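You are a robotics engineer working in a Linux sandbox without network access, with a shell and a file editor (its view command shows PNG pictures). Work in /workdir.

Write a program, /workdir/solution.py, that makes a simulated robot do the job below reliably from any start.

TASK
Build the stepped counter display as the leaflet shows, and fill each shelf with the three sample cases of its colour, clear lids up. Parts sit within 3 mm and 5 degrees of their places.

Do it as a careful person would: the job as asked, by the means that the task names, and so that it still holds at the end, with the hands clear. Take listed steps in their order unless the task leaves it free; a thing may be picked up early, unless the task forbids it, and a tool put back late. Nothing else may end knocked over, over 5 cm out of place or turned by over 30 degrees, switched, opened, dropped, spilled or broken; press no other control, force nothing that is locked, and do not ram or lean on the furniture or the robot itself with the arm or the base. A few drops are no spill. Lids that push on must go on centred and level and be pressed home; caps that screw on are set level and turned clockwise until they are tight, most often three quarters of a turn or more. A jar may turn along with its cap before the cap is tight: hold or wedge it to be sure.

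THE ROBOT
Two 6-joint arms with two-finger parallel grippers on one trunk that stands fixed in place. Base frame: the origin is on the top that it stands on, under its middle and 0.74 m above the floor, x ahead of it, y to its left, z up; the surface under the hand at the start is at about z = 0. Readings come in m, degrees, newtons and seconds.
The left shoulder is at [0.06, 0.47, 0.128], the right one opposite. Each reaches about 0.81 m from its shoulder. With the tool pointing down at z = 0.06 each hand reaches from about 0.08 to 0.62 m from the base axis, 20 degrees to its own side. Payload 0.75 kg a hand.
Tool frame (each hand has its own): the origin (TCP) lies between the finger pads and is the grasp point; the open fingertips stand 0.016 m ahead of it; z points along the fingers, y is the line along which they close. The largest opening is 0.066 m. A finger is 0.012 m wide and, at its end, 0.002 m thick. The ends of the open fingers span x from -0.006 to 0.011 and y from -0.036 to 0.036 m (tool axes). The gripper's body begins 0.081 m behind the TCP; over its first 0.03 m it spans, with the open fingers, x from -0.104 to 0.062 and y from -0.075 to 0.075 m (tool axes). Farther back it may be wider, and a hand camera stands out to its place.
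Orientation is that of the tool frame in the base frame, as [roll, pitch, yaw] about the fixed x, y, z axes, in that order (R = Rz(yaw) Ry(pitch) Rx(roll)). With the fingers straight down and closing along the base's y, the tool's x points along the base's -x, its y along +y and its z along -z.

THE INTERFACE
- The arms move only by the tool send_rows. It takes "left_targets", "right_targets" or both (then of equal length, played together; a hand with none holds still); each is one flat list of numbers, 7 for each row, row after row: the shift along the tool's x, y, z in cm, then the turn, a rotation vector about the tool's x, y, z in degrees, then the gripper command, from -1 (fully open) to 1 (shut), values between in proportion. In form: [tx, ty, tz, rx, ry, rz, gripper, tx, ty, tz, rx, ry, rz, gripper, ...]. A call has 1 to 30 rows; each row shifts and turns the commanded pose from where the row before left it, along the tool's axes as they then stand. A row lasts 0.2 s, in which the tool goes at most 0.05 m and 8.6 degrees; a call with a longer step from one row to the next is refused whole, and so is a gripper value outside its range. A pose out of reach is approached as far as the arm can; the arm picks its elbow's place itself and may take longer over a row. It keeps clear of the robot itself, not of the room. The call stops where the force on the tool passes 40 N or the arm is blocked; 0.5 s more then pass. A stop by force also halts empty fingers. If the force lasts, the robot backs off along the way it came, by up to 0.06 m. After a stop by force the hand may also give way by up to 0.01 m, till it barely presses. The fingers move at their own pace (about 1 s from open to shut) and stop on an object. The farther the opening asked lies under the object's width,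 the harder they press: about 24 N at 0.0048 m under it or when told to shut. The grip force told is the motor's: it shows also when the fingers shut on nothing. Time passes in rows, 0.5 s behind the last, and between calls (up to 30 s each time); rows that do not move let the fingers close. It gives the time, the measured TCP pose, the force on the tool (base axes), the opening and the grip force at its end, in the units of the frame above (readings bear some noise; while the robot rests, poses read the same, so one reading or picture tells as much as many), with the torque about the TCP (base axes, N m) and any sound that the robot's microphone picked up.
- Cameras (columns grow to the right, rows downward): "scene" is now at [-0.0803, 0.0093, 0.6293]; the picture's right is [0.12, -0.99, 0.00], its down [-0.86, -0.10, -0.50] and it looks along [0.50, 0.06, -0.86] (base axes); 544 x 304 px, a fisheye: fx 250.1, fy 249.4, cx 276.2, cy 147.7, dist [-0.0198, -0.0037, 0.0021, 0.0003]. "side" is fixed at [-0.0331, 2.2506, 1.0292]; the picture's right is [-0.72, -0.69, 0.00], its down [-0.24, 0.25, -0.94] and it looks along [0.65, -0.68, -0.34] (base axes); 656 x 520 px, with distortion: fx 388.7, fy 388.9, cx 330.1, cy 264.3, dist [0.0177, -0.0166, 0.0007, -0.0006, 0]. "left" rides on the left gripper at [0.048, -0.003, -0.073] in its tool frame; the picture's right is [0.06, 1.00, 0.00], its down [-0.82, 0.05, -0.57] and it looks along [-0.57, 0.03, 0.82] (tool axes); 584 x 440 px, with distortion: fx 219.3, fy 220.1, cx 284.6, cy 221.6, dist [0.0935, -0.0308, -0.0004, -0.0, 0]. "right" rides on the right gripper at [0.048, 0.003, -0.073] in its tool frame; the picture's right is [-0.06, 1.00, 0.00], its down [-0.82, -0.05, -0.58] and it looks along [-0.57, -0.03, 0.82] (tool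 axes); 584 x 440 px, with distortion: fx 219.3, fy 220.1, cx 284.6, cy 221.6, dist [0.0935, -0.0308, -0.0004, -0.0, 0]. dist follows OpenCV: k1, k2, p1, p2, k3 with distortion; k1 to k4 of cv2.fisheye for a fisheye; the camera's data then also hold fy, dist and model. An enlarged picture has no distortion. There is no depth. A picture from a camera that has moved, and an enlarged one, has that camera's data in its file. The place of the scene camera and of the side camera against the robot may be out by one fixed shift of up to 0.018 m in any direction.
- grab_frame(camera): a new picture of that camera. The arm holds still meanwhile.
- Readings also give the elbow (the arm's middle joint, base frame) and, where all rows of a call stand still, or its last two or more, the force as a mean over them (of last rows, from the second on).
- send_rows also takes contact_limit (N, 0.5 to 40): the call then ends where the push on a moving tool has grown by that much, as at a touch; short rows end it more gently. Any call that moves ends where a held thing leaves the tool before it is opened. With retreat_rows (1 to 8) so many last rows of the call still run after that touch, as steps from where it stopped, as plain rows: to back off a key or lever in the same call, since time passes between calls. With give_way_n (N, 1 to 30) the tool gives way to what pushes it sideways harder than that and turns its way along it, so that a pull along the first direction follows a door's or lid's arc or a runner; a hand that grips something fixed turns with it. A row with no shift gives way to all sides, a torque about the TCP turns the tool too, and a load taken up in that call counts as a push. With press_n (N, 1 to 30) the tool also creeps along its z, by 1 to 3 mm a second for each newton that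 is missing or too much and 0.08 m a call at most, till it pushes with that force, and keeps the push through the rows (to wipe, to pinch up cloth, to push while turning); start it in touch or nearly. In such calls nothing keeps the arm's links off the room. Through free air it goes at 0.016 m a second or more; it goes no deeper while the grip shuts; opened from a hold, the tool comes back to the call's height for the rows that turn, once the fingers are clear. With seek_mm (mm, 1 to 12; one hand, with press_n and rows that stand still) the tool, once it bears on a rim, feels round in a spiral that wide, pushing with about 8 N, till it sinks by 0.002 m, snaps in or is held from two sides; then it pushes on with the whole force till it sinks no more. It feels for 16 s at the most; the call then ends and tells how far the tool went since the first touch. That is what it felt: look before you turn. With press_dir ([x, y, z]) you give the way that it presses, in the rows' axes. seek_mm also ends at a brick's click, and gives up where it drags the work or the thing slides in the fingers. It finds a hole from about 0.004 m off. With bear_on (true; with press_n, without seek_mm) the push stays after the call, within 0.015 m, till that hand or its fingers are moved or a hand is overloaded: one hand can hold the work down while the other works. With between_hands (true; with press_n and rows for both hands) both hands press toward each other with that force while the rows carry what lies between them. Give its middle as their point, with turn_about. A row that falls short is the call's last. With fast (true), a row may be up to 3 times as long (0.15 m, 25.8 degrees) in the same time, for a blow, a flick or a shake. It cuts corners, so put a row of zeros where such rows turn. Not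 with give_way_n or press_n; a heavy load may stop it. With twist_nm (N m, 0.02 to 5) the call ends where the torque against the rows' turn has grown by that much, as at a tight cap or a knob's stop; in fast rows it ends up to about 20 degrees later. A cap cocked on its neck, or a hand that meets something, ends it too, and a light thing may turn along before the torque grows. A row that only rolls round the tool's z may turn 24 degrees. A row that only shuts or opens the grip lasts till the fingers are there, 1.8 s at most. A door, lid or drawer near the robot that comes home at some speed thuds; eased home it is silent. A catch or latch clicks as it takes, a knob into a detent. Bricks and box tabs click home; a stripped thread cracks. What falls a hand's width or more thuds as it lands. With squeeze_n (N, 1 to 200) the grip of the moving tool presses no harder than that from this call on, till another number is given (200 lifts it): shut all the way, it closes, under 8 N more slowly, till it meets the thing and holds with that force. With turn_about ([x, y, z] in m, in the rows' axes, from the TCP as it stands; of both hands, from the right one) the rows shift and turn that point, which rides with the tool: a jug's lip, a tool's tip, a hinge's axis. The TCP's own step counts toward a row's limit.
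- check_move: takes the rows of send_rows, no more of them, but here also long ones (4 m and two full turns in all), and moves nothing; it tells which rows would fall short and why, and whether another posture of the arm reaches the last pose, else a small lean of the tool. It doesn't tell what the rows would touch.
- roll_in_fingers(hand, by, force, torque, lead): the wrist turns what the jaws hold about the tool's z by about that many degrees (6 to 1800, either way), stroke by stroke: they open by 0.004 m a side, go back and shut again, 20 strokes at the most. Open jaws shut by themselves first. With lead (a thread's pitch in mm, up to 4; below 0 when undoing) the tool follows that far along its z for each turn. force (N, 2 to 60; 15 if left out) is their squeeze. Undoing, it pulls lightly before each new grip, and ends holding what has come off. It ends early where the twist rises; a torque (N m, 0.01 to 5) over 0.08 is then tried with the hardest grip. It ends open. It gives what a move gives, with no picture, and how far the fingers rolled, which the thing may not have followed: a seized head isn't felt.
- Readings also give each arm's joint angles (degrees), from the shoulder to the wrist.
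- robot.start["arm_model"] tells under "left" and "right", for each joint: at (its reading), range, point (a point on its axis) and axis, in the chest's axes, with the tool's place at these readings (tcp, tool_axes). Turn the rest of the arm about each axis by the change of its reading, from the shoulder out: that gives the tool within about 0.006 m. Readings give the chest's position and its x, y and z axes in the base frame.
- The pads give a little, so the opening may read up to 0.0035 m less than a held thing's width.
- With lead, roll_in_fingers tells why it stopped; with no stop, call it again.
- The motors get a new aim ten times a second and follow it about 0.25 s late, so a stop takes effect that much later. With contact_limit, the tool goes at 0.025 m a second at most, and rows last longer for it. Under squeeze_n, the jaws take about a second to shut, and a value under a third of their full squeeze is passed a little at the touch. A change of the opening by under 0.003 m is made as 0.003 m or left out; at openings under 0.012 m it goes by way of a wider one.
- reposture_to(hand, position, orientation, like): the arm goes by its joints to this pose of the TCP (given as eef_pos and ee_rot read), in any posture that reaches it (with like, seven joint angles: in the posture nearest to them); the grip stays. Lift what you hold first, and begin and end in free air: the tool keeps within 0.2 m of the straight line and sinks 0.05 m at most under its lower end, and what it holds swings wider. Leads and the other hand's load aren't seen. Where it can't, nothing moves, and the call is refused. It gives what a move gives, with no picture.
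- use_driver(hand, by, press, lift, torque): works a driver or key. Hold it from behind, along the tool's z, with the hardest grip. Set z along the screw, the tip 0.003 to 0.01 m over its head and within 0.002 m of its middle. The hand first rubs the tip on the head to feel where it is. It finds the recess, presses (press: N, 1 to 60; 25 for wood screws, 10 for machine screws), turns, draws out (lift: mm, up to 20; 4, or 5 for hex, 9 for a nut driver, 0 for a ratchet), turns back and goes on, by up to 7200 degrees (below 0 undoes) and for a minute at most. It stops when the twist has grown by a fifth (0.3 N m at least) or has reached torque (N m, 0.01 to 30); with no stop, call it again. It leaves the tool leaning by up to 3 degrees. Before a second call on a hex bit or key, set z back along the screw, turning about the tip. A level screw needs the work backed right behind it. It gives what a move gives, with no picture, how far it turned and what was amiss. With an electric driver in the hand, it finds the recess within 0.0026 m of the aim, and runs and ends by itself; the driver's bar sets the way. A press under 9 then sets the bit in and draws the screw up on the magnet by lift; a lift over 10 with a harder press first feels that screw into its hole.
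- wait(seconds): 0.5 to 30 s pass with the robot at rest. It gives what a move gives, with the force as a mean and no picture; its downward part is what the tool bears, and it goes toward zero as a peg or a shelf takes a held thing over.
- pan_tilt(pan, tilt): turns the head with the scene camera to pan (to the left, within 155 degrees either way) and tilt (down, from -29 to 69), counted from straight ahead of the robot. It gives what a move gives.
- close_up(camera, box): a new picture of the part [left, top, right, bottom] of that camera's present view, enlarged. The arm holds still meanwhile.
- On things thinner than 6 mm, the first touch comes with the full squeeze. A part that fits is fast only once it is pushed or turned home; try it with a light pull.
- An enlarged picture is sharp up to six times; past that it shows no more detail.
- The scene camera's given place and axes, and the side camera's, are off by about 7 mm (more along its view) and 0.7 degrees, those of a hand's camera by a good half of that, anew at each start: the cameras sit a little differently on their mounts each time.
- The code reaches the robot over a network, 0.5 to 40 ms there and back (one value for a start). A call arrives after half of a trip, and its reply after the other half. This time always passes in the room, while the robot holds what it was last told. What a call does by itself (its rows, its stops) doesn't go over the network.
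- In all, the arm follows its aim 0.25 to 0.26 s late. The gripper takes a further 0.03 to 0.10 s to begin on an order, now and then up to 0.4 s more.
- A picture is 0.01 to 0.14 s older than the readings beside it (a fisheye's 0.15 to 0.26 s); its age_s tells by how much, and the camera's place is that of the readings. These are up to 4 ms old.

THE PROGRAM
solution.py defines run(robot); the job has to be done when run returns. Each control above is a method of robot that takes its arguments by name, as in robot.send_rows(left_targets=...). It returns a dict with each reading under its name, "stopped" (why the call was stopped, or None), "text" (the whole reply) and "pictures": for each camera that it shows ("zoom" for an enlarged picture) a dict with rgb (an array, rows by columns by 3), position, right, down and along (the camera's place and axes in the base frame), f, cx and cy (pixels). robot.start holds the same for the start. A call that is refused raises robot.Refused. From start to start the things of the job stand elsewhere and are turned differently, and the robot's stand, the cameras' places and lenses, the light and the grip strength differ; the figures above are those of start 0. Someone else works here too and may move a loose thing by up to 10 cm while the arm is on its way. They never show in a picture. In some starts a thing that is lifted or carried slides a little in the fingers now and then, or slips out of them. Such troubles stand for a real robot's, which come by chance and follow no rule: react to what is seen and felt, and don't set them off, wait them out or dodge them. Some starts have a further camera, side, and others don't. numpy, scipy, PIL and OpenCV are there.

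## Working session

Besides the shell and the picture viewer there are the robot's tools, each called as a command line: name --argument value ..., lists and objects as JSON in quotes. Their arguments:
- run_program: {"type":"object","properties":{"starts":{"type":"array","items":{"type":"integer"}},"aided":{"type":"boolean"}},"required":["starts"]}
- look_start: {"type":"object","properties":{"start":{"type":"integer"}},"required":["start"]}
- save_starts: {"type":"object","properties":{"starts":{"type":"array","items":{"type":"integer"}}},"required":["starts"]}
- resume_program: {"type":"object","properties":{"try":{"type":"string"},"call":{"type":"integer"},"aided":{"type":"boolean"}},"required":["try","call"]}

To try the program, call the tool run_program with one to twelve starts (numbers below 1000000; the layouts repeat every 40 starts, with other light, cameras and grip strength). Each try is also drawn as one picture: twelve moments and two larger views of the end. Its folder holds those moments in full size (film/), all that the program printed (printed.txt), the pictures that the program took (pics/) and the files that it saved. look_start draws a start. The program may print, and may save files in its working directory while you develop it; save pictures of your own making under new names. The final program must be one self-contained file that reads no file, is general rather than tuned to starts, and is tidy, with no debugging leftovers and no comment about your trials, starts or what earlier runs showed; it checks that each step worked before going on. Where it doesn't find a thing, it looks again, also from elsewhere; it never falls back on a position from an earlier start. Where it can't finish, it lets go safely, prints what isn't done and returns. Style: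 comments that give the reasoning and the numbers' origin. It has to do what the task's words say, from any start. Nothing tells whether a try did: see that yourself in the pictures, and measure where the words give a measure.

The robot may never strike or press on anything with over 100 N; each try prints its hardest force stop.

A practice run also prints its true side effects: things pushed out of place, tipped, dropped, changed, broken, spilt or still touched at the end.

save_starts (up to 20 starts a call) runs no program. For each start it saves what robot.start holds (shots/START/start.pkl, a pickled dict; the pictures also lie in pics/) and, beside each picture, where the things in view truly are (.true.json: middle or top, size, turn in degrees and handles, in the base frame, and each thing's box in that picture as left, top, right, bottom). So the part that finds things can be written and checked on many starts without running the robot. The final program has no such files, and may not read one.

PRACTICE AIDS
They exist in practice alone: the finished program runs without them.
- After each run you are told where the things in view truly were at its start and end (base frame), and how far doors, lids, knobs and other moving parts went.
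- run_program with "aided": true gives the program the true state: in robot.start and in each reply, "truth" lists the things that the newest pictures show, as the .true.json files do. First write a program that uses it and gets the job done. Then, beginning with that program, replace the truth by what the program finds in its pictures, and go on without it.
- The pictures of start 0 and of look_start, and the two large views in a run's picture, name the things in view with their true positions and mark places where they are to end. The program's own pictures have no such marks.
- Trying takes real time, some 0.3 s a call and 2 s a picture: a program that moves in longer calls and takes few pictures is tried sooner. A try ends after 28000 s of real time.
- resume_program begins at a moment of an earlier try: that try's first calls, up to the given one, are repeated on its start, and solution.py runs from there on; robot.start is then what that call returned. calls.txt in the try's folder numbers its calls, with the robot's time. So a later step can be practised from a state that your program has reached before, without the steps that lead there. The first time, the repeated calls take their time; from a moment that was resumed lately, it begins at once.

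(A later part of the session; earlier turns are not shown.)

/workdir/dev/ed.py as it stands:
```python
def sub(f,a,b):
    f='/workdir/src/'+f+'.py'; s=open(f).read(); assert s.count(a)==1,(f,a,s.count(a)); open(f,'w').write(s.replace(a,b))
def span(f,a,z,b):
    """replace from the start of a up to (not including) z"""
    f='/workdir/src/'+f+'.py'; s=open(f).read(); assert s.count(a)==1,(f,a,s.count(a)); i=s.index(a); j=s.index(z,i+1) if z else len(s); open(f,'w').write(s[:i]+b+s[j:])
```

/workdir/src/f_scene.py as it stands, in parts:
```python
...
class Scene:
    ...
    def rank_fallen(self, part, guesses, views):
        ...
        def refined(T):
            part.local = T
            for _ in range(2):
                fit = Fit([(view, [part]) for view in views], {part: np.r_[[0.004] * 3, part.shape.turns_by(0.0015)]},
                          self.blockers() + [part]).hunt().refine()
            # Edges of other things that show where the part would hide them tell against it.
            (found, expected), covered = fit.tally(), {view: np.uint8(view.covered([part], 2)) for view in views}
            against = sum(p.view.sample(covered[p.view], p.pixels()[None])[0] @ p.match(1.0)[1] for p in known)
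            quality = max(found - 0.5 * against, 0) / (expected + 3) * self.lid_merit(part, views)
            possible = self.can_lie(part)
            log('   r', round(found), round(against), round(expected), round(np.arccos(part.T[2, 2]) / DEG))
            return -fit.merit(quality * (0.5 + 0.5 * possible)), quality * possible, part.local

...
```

```bash
cd /workdir; cat src/i_build.py src/h_work.py
```

```text
from h_work import *


# ------------------------------------------------------------------ the job

class Builder(Worker):
    def __init__(self, robot):
        super().__init__(robot)
        self.easel_start, self.stand = None, None
        self.troubles = 0  # since a part was last fitted
        self.carrying = None  # the base and the seat for the part that a hand holds

    def places(self):
        """The places that are still empty, in the leaflet's order: kind of part, what it sits on, and where."""
        wanted = [('cheek', 'wood', self.plinth, (0, y, BOARD)) for y in (-CHEEK_Y, CHEEK_Y)]
        wanted += [('shelf', colour, self.plinth, (x, 0, BOARD + tread)) for colour, (x, tread) in STEPS.items()]
        for colour in STEPS:
            shelf = next(iter(self.named('shelf', colour)), None)
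            wanted += [('case', colour, shelf, (0, y, POCKET_FLOOR)) for y in POCKETS]
        wanted += [('header', 'blue', self.plinth, (FORK_X, 0, BOARD + FORK_FLOOR - TONGUE))]
        return [(name, colour, base, pose(np.array(at) * MM)) for name, colour, base, at in wanted
                if not any(part.parent is base and part.seat is not None and norm(part.seat[:3, 3] / MM - at) < 1
                           for part in self.named(name, colour))]

    def make_room(self):
        """Where the leaflet leaves the arms too little room, it is pushed back by 35 mm, well within 5 cm."""
        for easel in self.named('easel'):
            if self.easel_start is None:
                if min(self.best_stand(for_cheeks)[0] for for_cheeks in (True, False)) > 0.1:
                    return
                self.easel_start = easel.T
            for _ in range(3):
                left = 35 - gap(self.easel_start, easel.T)[0]
                log('easel', show(inv(self.easel_start) @ easel.T))
                if left < 7:
                    return
                arm, before, after = self.best_push(easel, min(left, 22))
                if arm is None:
                    return
                arm.asked = 0
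                self.travel(arm, self.hover_over(arm, before, 60))
                arm.steer(shifted(before, UP * 0.02), 2, 2)
                arm.steer(before, 2, 2, 3)
                arm.follow([after], step_mm=4)
                arm.steer(after, 2, 3, 3)
                log('pushed', show(inv(after) @ arm.hand.T))
                arm.follow([before, shifted(before, UP * 0.04)], step_mm=10)
                easel.local = shifted(easel.T, -easel.T[:3, 0] * min(left, 22) * MM)
                self.park()
                self.views = []
                if not self.refind(easel, 0.025):
                    raise Lost(easel)

    def stand_plinth(self, for_cheeks):
        """Slides and turns the plinth to where both arms can work on it."""
        plinth = self.plinth
        merit, goal = self.best_stand(for_cheeks)
        bare = len(self.family(plinth)) == 1
        turn = self.plinth_turn(goal, 180 if bare else 360)
        log('stand', round(merit, 2), show(goal), turn)
        for _ in range(6):
            now = flat(*plinth.T[:3, 3], yaw_of(goal) - turn)
            if abs(turn) < 12 and self.stand_merit(now, for_cheeks) > min(merit - 0.08, 0.45) or max(gap(now, goal)) < 3:
                break
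            way = self.plinth_way(goal, turn)
            if not self.best_stroke(plinth, way)[2]:
                break
            self.slide(plinth, way)
            rest = turn - wrap(yaw_of(plinth.T) - yaw_of(way[0]) - turn / 2) - turn / 2
            turn = rest + wrap(yaw_of(goal) - yaw_of(plinth.T) - rest, 180 if bare else 360)
            log('  now', show(plinth.T), turn)
        if bare:
            plinth.local = min((plinth.T @ half for half in plinth.shape.alike), key=lambda T: gap(T, goal)[1])
        self.stand = for_cheeks

    def pull_near(self, shelf):
        """Slides a far shelf sideways toward the robot, by 72 mm at most; tells whether there was room and reach for it."""
        toward = -shelf.T[:3, 0] * np.sign(shelf.T[0, 0])
        others = [thing for thing in self.parts(shelf) if thing.name != 'tray']
        way = [shelf.T]
        while len(way) < 7 and norm(self.right.chain.shoulder - way[-1][:3, 3]) > 0.53:
            ghost = Body('shelf', shelf.shape, shifted(way[-1], toward * 0.012))
            if clearance([ghost], others, 0.02) < 0.018:
                break
            way.append(ghost.T)
        if self.best_stroke(shelf, way)[2] < 2:
            return False
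        self.slide(shelf, way)
        return True

    def look_out(self, point, distances, attempt):
        """Takes a free hand to where its camera sees the point, from another side at each attempt; gives its arm."""
        for arm in sorted(self.arms, key=lambda arm: norm(arm.chain.shoulder - point)):
            lookouts = [] if arm.held else self.lookouts(arm, point, distances)
            if lookouts:
                self.travel(arm, lookouts[5 * attempt % len(lookouts)])
                return arm

    def second_look(self, part, base, seat):
        """Inspects a doubted part once more; tells whether it sits on its seat after all."""
        arm = self.look_out(part.T[:3, 3], (0.07, 0.1, 0.15), self.troubles)
        return arm and self.inspect(arm, part, base, seat, True)

    def locate(self, last):
        """Looks closely for a missing part, as it may lie tilted or on the display: where its colour shows, and where it was."""
        def around(T, by):
            return np.concatenate([carry(T, last.shape.corners) + shift for shift in product((-by, by), (-by, by), (0,))])

        last.local = self.resting(last)
        part = Body(last.name, last.shape, last.T, colour=last.colour)
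        guesses = self.missing(part) and (self.sight_fallen(part, self.scene_view(around(last.T, 0.09)))
                                          or self.sight_fallen(part, self.wide_view())) or [last.T]
        log('sighted', show(inv(last.T) @ guesses[0]), show(guesses[0]))
        if part.name == 'shelf':  # its patch cannot be mistaken, and the hands have to keep off it
            last.local = guesses[0]
        # On the shelf of its own colour a case makes no patch, so later attempts look there too.
        spots = [last.T, guesses[0]] + [shelf.T @ flat(0, y * MM, SHELF_TOP * MM, 0) for y in POCKETS
                                        for shelf in self.named('shelf', part.colour) if part.name == 'case']
        spots = [guesses[0]] + [spots[(2 * self.troubles - back) % len(spots)] for back in (2, 1)]
        for attempt, rest in enumerate(spots, self.troubles - 1):
            arm = self.missing(part) and self.look_out(carry(rest, part.shape.middle), (0.11, 0.15, 0.19), attempt)
            if not arm:
                break
            under = min([self.plinth, self.tray_at(rest[:3, 3])], key=lambda thing: gap(thing.T, rest)[0] * MM - thing.shape.radius)
            with suppress(Lost):
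                self.look(arm, under, True)
                views = [self.hand_view(arm, around(rest, 0.04)), self.scene_view(around(rest, 0.04))]
                quality = self.match_fallen(part, rest, guesses[:8], views)
                log('fallen', part.name, round(quality, 2), show(inv(rest) @ part.T), show(part.T))
                if quality > CLEAR[part.name] + 0.05:
                    part.put(part.T, under if max(gap(part.T, self.levelled(part))) > 2 else None)
                    self.things.append(part)
                    self.fallen = None if last is self.fallen else self.fallen
                    break
        self.park()

    def rescue(self, part):
        """Lays a part down anew if that can be done; the job then goes on with a fresh look at it."""
        plan = part.name in RESCUES and self.best_rescue(part)
        if plan:
            arm, hold, width, opening, place, angle = plan
            log('RESCUE', arm.name, show(hold), width, show(place), angle)
            self.carrying = None
            self.fetch(arm, part, hold, opening, width)
            self.lay_down(arm, hold, opening, place, angle)
            self.lose(part)
            raise Trouble(f'the {part.colour} {part.name} had to be laid down anew')

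    def pick(self, name, colour, seat):
        """Of the loose parts of this kind and the two arms, the pair that does best: arm, part and way."""
        parts = [part for part in self.named(name, colour) if part.seat is None]
        if not parts or self.strays():  # a lost part may lie in the way
            self.search(name, colour)
            parts = [part for part in self.named(name, colour) if part.seat is None]
        # What lies askew on the display is in the way of the others.
        parts = [part for part in parts if part.askew] or parts
        options = []
        for part in parts:
            for arm in sorted(self.arms, key=lambda arm: norm(arm.chain.shoulder - part.T[:3, 3])):
                options.append((arm, part, self.choose(arm, part, seat)))
                if options[-1][2][0] > 0.15:
                    break
        return max(options, key=lambda option: option[2][0])

    def fill(self, name, colour, base, seat):
        """Does one step toward filling this place."""
        arm = next((arm for arm in self.arms if arm.held), None)
        if arm is None:
            arm, part, (merit, hold, opening, T) = self.pick(name, colour, base.T @ seat)
            turned = merit and inv(base.T) @ T
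            log('FILL', name, colour, show(seat)[:3], arm.name, round(merit, 2), show(part.T), hold is not None and show(hold))
            # The far shelf is at the end of the arm's reach, where it steers poorly.
            if name == 'shelf' and not part.askew and (not merit or arm.chain.joints(part.T @ hold)[2] < 38):
                if self.pull_near(part):
                    return
            if part.askew and gap(part.T, base.T @ seat)[0] < 25 and self.second_look(part, base, seat):
                return
            if merit < 0.1 * part.askew + 1e-6:
                self.rescue(part)
            if not merit:
                self.stand = None
                raise Trouble(f'no hand can bring the {colour} {name} to its place')
            self.carrying = base, turned
            self.fetch(arm, part, hold, opening, GRIPS[name][0])
        part, (base, seat) = arm.held, self.carrying
        self.insert(arm, base, seat)
        self.let_go(arm, base.T @ seat, base)
        self.inspect(arm, part, base, seat)

    def search(self, name, colour):
        """Looks for a missing part with the scene camera, then with the hands' cameras from above."""
        count = len(self.named(name, colour)) + 1
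        if not self.troubles:  # after a trouble it has just looked
            self.park()
            self.survey()
        for x, y in product((0.4, 0.55, 0.27), (0, 0.3, -0.3)):
            arm = len(self.named(name, colour)) < count and self.look_out((x, y, 0), (0.15, 0.19), self.troubles)
            if arm:
                arm.note(self.robot.wait(seconds=0.5))
                self.views = [self.hand_view(arm)]
                self.find_new(name, colour, count, self.views[0])
        if len(self.named(name, colour)) < count:
            raise Trouble(f'the {colour} {name} is nowhere to be seen')

    def step(self):
        """Does the next piece of the job; tells whether there was one."""
        for arm in self.arms:
            if not arm.bias.looks:
                self.sight_in(arm, self.troubles)
        if not self.places():
            self.park()
            self.survey()
        if not self.places():
            return False
        name, colour, base, seat = self.places()[0]
        # The plinth is not slid while a part is in a hand or may lie loose on it.
        busy = any(arm.held for arm in self.arms) or self.strays() or self.stand is not None and any(t.askew for t in self.things)
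        if name in ('cheek', 'shelf') and self.stand != (name == 'cheek') and not busy:
            self.park()
            self.survey()
            self.make_room()
            self.stand_plinth(name == 'cheek')
        else:
            self.fill(name, colour, base, seat)
        return True

    def lose(self, part):
        self.forget(part)
        if part.parent:
            self.fallen = part
        part.put(part.T)

    def clear_hands(self, put_back):
        """Takes both hands away from the work. A part that is still held stays so, or is put back."""
        for arm in self.arms:
            arm.note(self.robot.wait(seconds=0.5))
            if arm.held and not arm.feels(arm.width):
                self.lose(arm.held)
                arm.held = None
            if not arm.held and arm.asked < arm.opening - 2:
                arm.grip(min(arm.opening + 10, OPEN))
            if arm.at_work:
                arm.rise(40)
            if arm.held and put_back:
                self.put_back(arm)
        self.park()
        for arm in self.arms:
            if not arm.held:
                arm.grip(OPEN)

    def recover(self, trouble):
        """Gets the hands clear and finds out how things lie now."""
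        # A part that lies askew may have been misjudged or bumped.
        lost = trouble.thing if isinstance(trouble, Lost) else next((part for part in self.things if part.askew), None)
        gone = lost and lost.name in GRIPPED and lost.seat is None and not any(arm.held is lost for arm in self.arms)
        if gone:
            self.lose(lost)
        self.clear_hands(isinstance(trouble, BadHold) or self.troubles > 3 or not self.carrying)
        self.verify()
        # The search from afar takes all parts to stand level on the table or a tray. So it comes second for one
        # that has fallen, and is not believed where it finds a part just where the hand saw none.
        if self.fallen:
            self.locate(self.fallen)
        self.find_parts()
        if gone and lost is not self.fallen:
            for twin in self.named(lost.name, lost.colour):
                if twin.parent is None and gap(twin.T, lost.T)[0] < 8:
                    self.forget(twin)
            self.locate(lost)
        self.check_display()

    def build(self):
        self.wake()
        self.first_survey()
        trouble, fewest = None, len(self.places())
        while self.troubles < 10:
            self.checkpoint()  # DBG
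            try:
                if trouble:
                    self.recover(trouble)
                    trouble = None
                if not self.step():
                    return
            except (Trouble, ValueError) as new:  # ValueError: a fit that has broken down
                log('TROUBLE', new)
                print('Trying again:', new)
                trouble, self.troubles = new, self.troubles + 1
            if len(self.places()) < fewest:
                self.troubles, self.tried, fewest = 0, [], len(self.places())
        raise trouble

    def checkpoint(self):
        pass

    def finish(self):
        """Sets down what a hand still holds and gets both clear; tells what is not done."""
< truncated lines 297-328 >
...       arm.follow([arm.parking])
        for arm in self.arms:
            self.find_fingers(arm)

    def travel(self, arm, goal):
        for mover, T in ((self.other(arm), self.other(arm).parking), (arm, goal)):
            if mover is arm or mover.at_work:
                way = self.route(mover, T)
                mover.bias.rest = 0
                mover.follow(way, step_mm=30)

    def park(self):
        for arm in self.arms:
            if arm.at_work:
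                self.travel(arm, arm.parking)

    def tray_at(self, point):
        """The nearest tray; it serves as a landmark, for which the plinth can stand in."""
        return min(self.named('tray') or [self.plinth], key=lambda tray: norm(tray.T[:3, 3] - point))

    def sight_in(self, arm, attempt):
        """A hand's first look is at the many parts on a tray, as its bias may be as much as 3 cm."""
        tray = self.tray_at(arm.parking[:3, 3])
        lookouts = self.lookouts(arm, tray.T[:3, 3]) or [arm.parking]
        self.travel(arm, lookouts[3 * attempt % len(lookouts)])
        self.look(arm, tray, True)

    def look(self, arm, target, first=False, site=None):
        """Measures the hand, and what it holds, against the target and the things round it.

        first: the hand has come a long way, so its bias is known only roughly. site: points to enlarge. On
        the display the scene camera enlarges them too: it sees them from the side, which the hand's cannot.
        """
        arm.note(self.robot.wait(seconds=0.5))
        blockers = self.blockers()
        held = [arm.held] if arm.held else []
        reach = target.shape.radius + (0.15 if first else 0.05)
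        around = [thing for thing in self.things if (thing.colour or thing.name == 'tray') and not thing.rides_on(arm.hand)
                  and gap(thing.T, target.T)[0] * MM < reach + max(thing.shape.radius, 0.08)]
        own, others = [self.hand_view(arm)], []
        found = []  # DBG
        if site is not None:
            if target.rides_on(self.plinth):
                others.append(self.scene_view(site, least=90))
                around = [thing for thing in around if thing.rides_on(self.plinth)]
            own.append(self.hand_view(arm, site))
        free = {thing: self.settle(thing) for thing in around}
        free[arm.hand] = arm.bias.doubt(arm.reading.T) if first else spread(2, 0.8)
        unsure = [thing for thing in around if thing.askew]
        sure = [thing for thing in around if not thing.askew]
        group = [target] + [thing for thing in sure if thing.rides_on(target) or target.name == 'tray']

        def hunt(node, doubt, *sights, good=0.0, wider=1.0):
            """Hunts for one pose; up to twice more, ever wider, while what is found is not good."""
            for _ in range(3):
                fit = Fit([(view, bodies) for views, bodies in sights for view in views], {node: doubt}, blockers).hunt()
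                found.append(fit.results)  # DBG
                if fit.refine().quality() >= good:
                    return
                doubt = doubt * wider

        def fit_all():
            return Fit([(view, around + held) for view in own + others], free, blockers).refine()

        if others:
            hunt(self.plinth, spread((4, 4, 0.2), (0.05, 0.05, 1.5)), (others, sure))
        if held:
            # A held thing can slide along the pads and turn between them, but no more.
            arm.pads.local = from_step(to_step(arm.pads.local) * (1, 0, 1, 0, 1, 0))
            free[arm.pads] = spread((3, 0.25, 3), (0.4, 4, 0.4))
            hunt(arm.pads, free[arm.pads], (own, held), good=CLEAR[arm.held.name] + 0.1, wider=(2, 1, 2, 1, 2, 1))
        hunt(arm.hand, free[arm.hand], (own[:1], sure), (others, held), good=0.5, wider=1.5)
        for thing in unsure:
            hunt(thing, free[thing], (own + others, [thing]))
        fit = fit_all()
        if fit.quality(*group) < CLEAR[target.name] + 0.05 and target.parent is None:
            hunt(target, spread((8, 8, 0.2), (0.05, 0.05, 6)), (own + others, group))
            fit = fit_all()
        log(f'look {arm.name} {target.name} q{fit.quality(*group):.2f} all{fit.quality():.2f}', found,
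            f'held{fit.quality(arm.held):.2f}' if arm.held else '', 'by',
            show(inv(arm.bias.true(arm.reading.T)) @ arm.hand.T), show(arm.pads.local @ pose(-TIP)) if arm.held else '')
        self.last_fit = fit  # DBG
        for bodies in [group] + [held] * len(held):
            if fit.quality(*bodies) < CLEAR[bodies[0].name]:
                raise Lost(bodies[0])
        log('  lid', round(self.lid_merit(target, own[-1:] + others), 2)) if target.name == 'case' else 0  # DBG
        if self.lid_merit(target, own[-1:] + others) < 0.5:
            raise Lost(target)
        arm.remember_bias()
        return fit

    def come_to(self, arm, thing, hold, opening):
        """Brings the open fingers round a thing."""
        def look(first):
            small = thing.name == 'case' or thing.askew
            self.look(arm, thing, first, carry(thing.T, 1.5 * thing.shape.corners) if small else None)

        arm.asked = opening
        # From low down the camera sees little of the plinth but one straight ridge, which leaves the pose open.
        self.travel(arm, self.hover_over(arm, thing.T @ hold, 100 if thing is self.plinth else 30))
        look(True)
        above = carry(thing.T, thing.shape.corners)[:, 2].max() - carry(thing.T @ hold, TIP)[2]
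        across = (thing.T @ hold)[:3, 1]
        up = unit(UP - across * across[2])  # along the pads, also where the thing lies tilted
        near = shifted(thing.T @ hold, up * (min(above, 0.012) + 0.012))
        arm.descend(near)
        arm.steer(near, 1.5, 1.0)
        look(False)
        arm.steer(shifted(thing.T @ hold, up * 0.008), 1.0, 1.5, 3)
        arm.steer(thing.T @ hold, 1.0, 2.5, 3)
        if thing.name in ('shelf', 'plinth'):  # they are so low that each millimetre of the hold counts
            self.lower(arm, thing.T @ hold, 2)
        log('at', thing.name, show(inv(thing.T @ hold) @ arm.hand.T))

    def take(self, arm, thing, hold, opening, width):
        self.tried.append(thing.T @ hold)
        self.come_to(arm, thing, hold, opening)
        if gap(arm.hand.T, thing.T @ hold)[0] > 5:
            raise Trouble(f'the fingers do not get round the {thing.name}')
        arm.grip(0)
        log('opening', arm.opening)
        arm.width = next(filter(arm.feels, np.ravel(width)), None)
        if not arm.width:
            arm.grip(opening)
            raise Trouble(f'the fingers missed the {thing.name}')

    def slide(self, thing, way):
        """Slides a thing along its way as far as one hold allows."""
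        arm, hold, count = self.best_stroke(thing, way)
        if not count:
            raise Trouble(f'no hand can slide the {thing.name}')
        log('stroke', arm.name, show(hold), count, len(way) - 1)
        width, (opening,), _ = SLIDES[thing.name]
        self.take(arm, thing, hold, opening, width)
        lead = np.zeros(6)
        try:
            for first in range(1, count + 1, 2):
                hands = [T @ hold for T in way[first:count + 1][:2]]
                arm.follow(hands, lead, step_mm=8)
                # The soft joints trail under the friction; the next move leads by as much.
                lead = (lead + 0.7 * (arm.joints_for(hands[-1]) - arm.motors.joints(arm.reading.T))).clip(-4, 4)
                log('  drag', show(inv(hands[-1]) @ arm.hand.T), lead.round(1), arm.opening)
        finally:
            arm.relax()
            thing.local = arm.hand.T @ inv(hold)
            thing.local = self.levelled(thing)
            arm.grip(opening)
            arm.rise(30)
        self.park()
        self.views = []
        if not self.refind(thing, 0.02):
            raise Lost(thing)

    def fetch(self, arm, thing, hold, opening, width):
        self.take(arm, thing, hold, opening, width)
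        # The pads have centred the thing and set it square to them; along them it stays as it stood.
        seen = to_step(inv(thing.T @ hold) @ arm.hand.T) * (1, 0, 1, 0, 1, 0)
        arm.origin, arm.pads.local = (thing.T, thing.parent), pose(TIP)
        thing.put(arm.hand.T @ inv(hold @ from_step(seen)), arm.pads)
        arm.held = thing
        arm.rise(35)
        log('lifted', arm.opening, show(thing.T))

    def lower(self, arm, aim, depth):
        """Lowers the held part, or the empty hand, till it is at the aim or rests on something, which it can from depth on."""
        part, stalled = arm.held or arm.hand, 0
        height = (part.T[2, 3] - aim[2, 3]) / MM
        track = []  # DBG
        # The shoulder sticks and slips: the hand may stand still for 4 mm of command, after a rise for 18. On a
        # part that rests, 7 mm push with 3 N.
        while stalled < 7 and height > 0.8:
            miss = (aim[:3, 3] - part.T[:3, 3]) * (1, 1, 0) / MM
            arm.push(0.7 * unit(miss) * max(norm(miss) - 0.3, 0) * (stalled < 4) - 2 * UP)
            sunk = height - (part.T[2, 3] - aim[2, 3]) / MM
            height -= sunk
            stalled = max(0, stalled + (1.8 if height < depth + 2 else 0.5) - sunk)
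            track.append(show(inv(aim) @ part.T)[:3])  # DBG
        log('  lower', *track[-7:])

    def insert(self, arm, base, seat):
        """Sets the held part on its seat, given in the frame of the base."""
        part, depth = arm.held, DEPTHS[arm.held.name]
        # A shelf's seat is 2 mm from the riser behind it, so it keeps off till it is lower than the riser's top.
        aside = 5 * (part.name == 'shelf')
        # A cheek is only 0.8 mm shorter than its groove. Its tall end dips in first, well inside, and is drawn
        # against the groove's end; that brings the other end over its place.
        tilt, inside, dip = (-3, 3.5, 4.5) if part.name == 'cheek' else (0, 0, 0)

        def aim(height=0, along=0, tilt=0):
            return shifted(base.T @ seat @ pose((along * MM, 0, 0), rot('y', tilt)), UP * height * MM)

        def hand_for(T):
            return T @ inv(part.T) @ arm.hand.T

        def look(first=False):
            self.look(arm, base, first, np.r_[carry(aim(), part.shape.corners), carry(part.T, part.shape.corners)])
            log('  seen', show(inv(aim()) @ part.T))

        def entry(height):
            return shifted(aim(depth + dip + height, inside, tilt), base.T[:3, 0] * aside * MM * (height > 6))

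        self.travel(arm, self.hover_over(arm, hand_for(shifted(entry(9), -UP * (depth + 9) * MM))))
        look(True)
        for _ in range(10):
            if self.ease(arm, hand_for(aim()), arm.width, []) < -0.3:
                raise BadHold(f'the {part.name} has turned too far in the fingers')
            arm.descend(hand_for(entry(9)))
            arm.steer(entry(9), 1.5, 0.5, 4, body=part)
            look()
            arm.steer(entry(6), 0.5, 0.6, 4, body=part, upright=0.15)
            if tilt:
                self.lower(arm, aim(6, inside, tilt), depth + dip - 6)
                arm.push(-aim()[:3, 0] * (inside + 3), 2)
                corner = aim() @ pose((-86 * MM, 0, 0))
                arm.line(corner @ pose(turn=rot('y', -tilt)) @ inv(corner) @ arm.command, 1.5)
                log('  hooked', show(inv(aim()) @ part.T))
            self.lower(arm, aim(0, tilt / 3), depth)
            look()
            height = (carry(part.T, part.shape.corners) - carry(aim(), part.shape.corners))[:, 2] / MM
            if height.max() < min(depth - 3, 7):
                return
            arm.rise(max(depth + dip + 12 - height.min(), 10))
            if height.min() > depth + dip + 8:
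                raise BadHold(f'something lies under the {part.name}')
        raise BadHold(f'the {part.name} does not go in')

    def let_go(self, arm, T, base):
        """Leaves the held part, which should come to rest at T, on the base (None: on the table or a tray)."""
        part = arm.held
        arm.relax()
        arm.grip(GRIPS[part.name][1][-1])
        part.put(T, base)
        part.seat = arm.held = None
        arm.rise(25)

    def put_back(self, arm):
        """Sets the held part down where it was taken: by sight if that works, else by feel."""
        part, (T, base) = arm.held, arm.origin
        landmark = base or self.tray_at(T[:3, 3])
        try:
            self.insert(arm, landmark, inv(landmark.T) @ T)
        except Trouble:
            self.travel(arm, self.hover_over(arm, T @ inv(part.T) @ arm.hand.T, 50))
            with suppress(Trouble):  # a stop by force: the part rests on something
                arm.steer(shifted(T, UP * 0.045), 0.7, 0.7, 4, body=part)
                self.lower(arm, T, 25)
        self.let_go(arm, T, base)

    def lay_down(self, arm, hold, opening, place, angle):
        """Sets a fallen part down on a free place, tipped by that angle, and lets it come down from there."""
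        part = arm.held
        touch = place @ tipped(part.shape, hold, angle)
        self.travel(arm, self.hover_over(arm, touch @ inv(part.T) @ arm.hand.T))
        arm.steer(shifted(touch, UP * 0.02), 2, 2, body=part)
        self.lower(arm, touch, 15)
        log('touch', show(inv(touch) @ part.T), arm.opening)
        if 45 < angle < 90:
            # With its far end on the ground, the shelf turns between the pads while the hand sinks along its arc.
            pinch = pose(TIP - (0, 0, 0.004))
            arm.follow([pose((place @ tipped(part.shape, hold, left) @ hold @ pinch)[:3, 3],
                             (place @ tipped(part.shape, hold, angle + 0.4 * (angle - left)) @ hold)[:3, :3]) @ inv(pinch)
                        for left in np.linspace(angle, 4, 12)], step_mm=8)
            log('laid', arm.opening)
        arm.relax()
        arm.grip(opening)
        part.put(place @ tipped(part.shape, hold, angle * (angle >= 90)), self.tray_at(place[:3, 3]))
        arm.held = None
        arm.follow([arm.hand.T @ pose((0, 0, -0.025))], step_mm=7)

    def inspect(self, arm, part, base, seat, first=False):
        """Looks closely at a part on the display; if it sits on its seat, that is noted."""
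        self.look(arm, part, first, carry(part.T, part.shape.corners))
        seat = min((seat @ turn for turn in part.shape.alike), key=lambda T: gap(base.T @ T, part.T)[1])
        miss = (carry(inv(base.T @ seat) @ part.T, part.shape.middle) - part.shape.middle) / MM
        turn = gap(base.T @ seat, part.T)[1]
        log('PLACED', part.name, part.colour, miss.round(1), round(turn, 1))
        # A part is either in its recess, with a millimetre's play, or on the rim, 6 mm or more higher. It cannot be
        # lower than its seat; a fit that says so has slipped.
        if norm(miss[:2]) < 10:
            part.put(shifted(part.T, UP * max(-miss[2], 0) * MM), base)
        if norm(miss[:2]) < 3.5 and miss[2] < 2.3 and turn < 3.5:
            part.seat = part.local = seat
        return part.seat is not None
```

```bash
cd /workdir; cat dev/fal4.py; cat dev/build.py; cat src/head.txt; cat dev/whole.py; cat dev/ends.py
```

```text
# python3 fal4.py [v] RUN:start [n ...]  replays the match<n> of cases
from harness import *
import time,f_scene,re
from f_scene import *
lines=[]; f_scene.log=lambda *a:lines.append(' '.join(map(str,a)))
KIND='shelf' if 'shelf' in sys.argv else 'case'
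ims=[]; jobs=[]; out=sys.argv[1]
for a in sys.argv[2:]:
    if ':' in a: d=rdir(a)
    elif a=='all': jobs+=[(d,m) for m in sorted(int(re.findall(r'(\d+)\.pkl',f)[0]) for f in glob.glob(f'{d}/match*.pkl'))]
    elif a not in('v','shelf'): jobs.append((d,int(a)))
for d,m in jobs:
    s,part,rest,G,views=pickle.load(open(f"{d}/match{m}.pkl","rb"))
    if part.name!=KIND: continue
    renew(s); part.shape=s.shapes[part.name]; t=time.time(); q=s.match_fallen(part,rest,G,views)
    print(d[-11:],m,part.colour,round(q,2),show(part.T)[:3],round(np.arccos(part.T[2,2])/DEG),'L%.2f'%s.lid_merit(part,views),'%.0fs'%(time.time()-t),(lines[-1][:100],sorted({tuple(map(int,l.split()[1:])) for l in lines if l.startswith('   r')})[::-1][:3],lines.clear()) if 'v' in sys.argv else '',flush=True)
    im=picture(s.last_fit,f'{m} {q:.2f}')
    for i in range(0,im.shape[1],584):
        p=im[:,i:i+584]; k=min(380/p.shape[1],330/p.shape[0]); p=cv2.resize(p,None,fx=k,fy=k,interpolation=cv2.INTER_AREA)
        ims.append(np.pad(p,((0,330-p.shape[0]),(0,380-p.shape[1]),(0,0))))
while len(ims)%4: ims.append(ims[0]*0)
cv2.imwrite(f'v/{out}.png',np.vstack([np.hstack(ims[i:i+4]) for i in range(0,len(ims),4)]))
# concatenates src into one file without the debugging; python3 build.py [out]
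import ast,glob,re,sys
HEAD=open('/workdir/src/head.txt').read()
parts=[]
for f in sorted(glob.glob('/workdir/src/[a-z]_*.py')):
    s=open(f).read(); lines=s.split('\n'); drop=set()
    for n in ast.walk(ast.parse(s)):
        if isinstance(n,ast.Expr) and isinstance(n.value,ast.Call) and getattr(n.value.func,'id','')=='log' \
           or isinstance(n,ast.FunctionDef) and n.name in('log','show','checkpoint') \
           or isinstance(n,ast.ImportFrom) and re.match(r'[a-z]_',n.module):
            drop|=set(range(n.lineno-1,n.end_lineno+(isinstance(n,ast.FunctionDef) and n.col_offset>0)))
    parts.append('\n'.join(l for i,l in enumerate(lines) if i not in drop and not l.endswith('# DBG')).strip('\n'))
text=HEAD+'\n\n\n'.join(parts)+'\n'
text=re.sub(r'\n{4,}','\n\n\n',text)
out=sys.argv[1] if sys.argv[1:] else '/workdir/solution.py'
open(out,'w').write(text)
tree=ast.parse(text)
# unused locals, names and attributes; long lines
for fn in ast.walk(tree):
    if isinstance(fn,ast.FunctionDef):
        st={n.id for n in ast.walk(fn) if isinstance(n,ast.Name) and isinstance(n.ctx,ast.Store)}|{a.arg for a in fn.args.args}
        ld={n.id for n in ast.walk(fn) if isinstance(n,ast.Name) and isinstance(n.ctx,ast.Load)}
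        if st-ld-{'_','self'}: print('unused in',fn.name,st-ld-{'_','self'})
names={n.id for n in ast.walk(tree) if isinstance(n,ast.Name) and isinstance(n.ctx,ast.Load)}|{n.attr for n in ast.walk(tree) if isinstance(n,ast.Attribute) and isinstance(n.ctx,ast.Load)}
defs={n.name for n in ast.walk(tree) if isinstance(n,(ast.FunctionDef,ast.ClassDef))}|{n.attr for n in ast.walk(tree) if isinstance(n,ast.Attribute) and isinstance(n.ctx,ast.Store)}|{t.id for n in tree.body if isinstance(n,ast.Assign) for x in n.targets for t in ast.walk(x) if isinstance(t,ast.Name)}|{a.asname or a.name for n in tree.body if isinstance(n,(ast.Import,ast.ImportFrom)) for a in n.names}
print('never read:',sorted(d for d in defs-names if not d.startswith('__')))
import builtins
bound=defs|{n.id for n in ast.walk(tree) if isinstance(n,ast.Name) and isinstance(n.ctx,ast.Store)}|{n.arg for n in ast.walk(tree) if isinstance(n,ast.arg)}|{n.name for n in ast.walk(tree) if isinstance(n,ast.ExceptHandler)}|set(dir(builtins))
print('undefined:',{n.id for n in ast.walk(tree) if isinstance(n,ast.Name)}-bound)
print(text.count('\n'),'lines; longer than 130:',[i+1 for i,l in enumerate(text.split('\n')) if len(l)>130])
"""Builds the stepped counter display and fills it with the sample cases.

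The order is the leaflet's: two cheeks into the plinth's grooves, the pink, teal and yellow shelves onto their
tabs, three cases into each shelf, the header into the forks. Before the cheeks and again before the shelves the
plinth is slid to where the arms can work on it.

The arms are soft and their readings are off by more than the parts' play. So every thing has a model of its
edges, and before each grasp and each insertion the hand, the held part and the seat are fitted to fresh
pictures. Each part is inspected on its seat before the next is fetched. When a step fails, the hands are taken
away, the table is surveyed anew, and the job goes on from how the things lie then.
"""
import sys; sys.path.insert(0,'/workdir/dev')
from drops import *
C.update(kinds=())
@guarded
def run(robot): i_build.run(Proxy(robot))
# python3 ends.py RUN : the last enlarged scene picture of each try
import cv2,numpy as np,glob,sys,re
ims=[]
for d in sorted(glob.glob('../runs/%03d_start*'%int(sys.argv[1])),key=lambda d:int(d.split('start')[1])):
    f=sorted(glob.glob(d+'/pics/*.png'),key=lambda f:int(re.findall(r'(\d+)_[a-z]+\.png',f)[0]))[-1]
    p=cv2.imread(f); k=min(380/p.shape[1],330/p.shape[0]); p=cv2.resize(p,None,fx=k,fy=k,interpolation=cv2.INTER_AREA)
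    p=np.pad(p,((0,330-p.shape[0]),(0,380-p.shape[1]),(0,0))); cv2.putText(p,d.split('start')[1],(3,18),0,0.7,(0,0,255),2); ims.append(p)
while len(ims)%4: ims.append(ims[0]*0)
cv2.imwrite('v/t.png',np.vstack([np.hstack(ims[i:i+4]) for i in range(0,len(ims),4)]))
```

```bash
cd /workdir/dev; cat > e4.py <<'EOF'
from ed import *
sub('f_scene','max(found - 0.5 * against, 0)','max(found - 0.3 * against, 0)')
EOF
python3 e4.py; ls ../runs/067_start*/match*.pkl | head -50; ls ../runs/06[1-6]_start*/match*.pkl | wc -l; ls -d ../runs/06[1-7]*
```

```text
../runs/067_start101/match1022.pkl
../runs/067_start101/match514.pkl
../runs/067_start101/match600.pkl
../runs/067_start101/match652.pkl
../runs/067_start101/match740.pkl
../runs/067_start101/match792.pkl
../runs/067_start101/match880.pkl
../runs/067_start101/match965.pkl
../runs/067_start103/match543.pkl
../runs/067_start103/match635.pkl
../runs/067_start103/match722.pkl
../runs/067_start103/match890.pkl
../runs/067_start103/match895.pkl
../runs/067_start103/match900.pkl
../runs/067_start105/match458.pkl
../runs/067_start105/match516.pkl
../runs/067_start105/match572.pkl
../runs/067_start105/match655.pkl
../runs/067_start105/match746.pkl
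../runs/067_start105/match765.pkl
../runs/067_start105/match784.pkl
../runs/067_start105/match803.pkl
../runs/067_start105/match822.pkl
../runs/067_start105/match841.pkl
../runs/067_start105/match860.pkl
../runs/067_start105/match879.pkl
../runs/067_start105/match898.pkl
../runs/067_start107/match487.pkl
140
../runs/061_start60
../runs/061_start62
../runs/061_start66
../runs/061_start69
../runs/062_start62
../runs/063_start69
../runs/064_start60
../runs/065_start61
../runs/065_start63
../runs/065_start64
../runs/066_start61
../runs/066_start63
../runs/066_start64
../runs/067_start101
../runs/067_start103
../runs/067_start105
../runs/067_start107
```

```bash
cd /workdir/dev; (python3 fal4.py a 67:101 514 600 652 740 792 880 965 1022 67:103 543 635 722 67:105 458 516 572 655 67:107 487 > /tmp/a.txt &) ; python3 fal4.py b shelf 66:63 all 66:61 all 66:64 all > /tmp/b.txt; sleep 45; cat /tmp/a.txt /tmp/b.txt
```

```text
67_start101 514 pink 0.59 [456.5, 131.8, 16.4] 1 L0.99 31s 
67_start101 600 pink 0.59 [510.2, 92.5, 17.3] 90 L0.92 35s 
67_start101 652 pink 0.63 [537.2, 291.3, 4.2] 2 L0.94 28s 
67_start101 740 pink 0.64 [421.3, 142.5, 22.7] 93 L0.99 31s 
67_start101 792 pink 0.63 [536.3, 285.4, 3.7] 1 L0.93 29s 
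67_start101 880 teal 0.5 [471.5, 103.3, 10.6] 11 L0.96 32s 
67_start101 965 teal 0.71 [463.1, 116.9, 31.5] 162 L1.00 32s 
67_start101 1022 teal 0.61 [544.4, 282.0, 22.1] 96 L0.98 24s 
066_start63 314 pink 0.85 [469.2, -36.0, 39.7] 19 L1.00 18s 
066_start63 410 teal 0.89 [472.5, -95.6, 111.3] 0 L1.00 21s 
066_start63 518 yellow 0.91 [508.4, -136.2, 14.0] 14 L1.00 23s 
066_start61 309 pink 0.75 [485.0, -82.8, 25.2] 166 L1.00 17s 
066_start61 376 pink 0.95 [529.4, -389.4, 13.6] 180 L1.00 18s 
066_start61 498 pink 0.93 [539.8, -215.7, -0.3] 0 L1.00 16s 
066_start61 592 teal 0.88 [479.9, -149.7, 12.0] 8 L1.00 19s 
066_start61 684 yellow 0.68 [551.1, -258.7, 9.4] 7 L1.00 22s 
066_start64 280 pink 0.73 [470.5, -83.1, 11.9] 6 L1.00 18s 
066_start64 395 teal 0.87 [471.3, -87.3, 15.1] 8 L1.00 21s 
066_start64 489 yellow 0.83 [475.7, -65.7, 110.6] 1 L1.00 18s 
```

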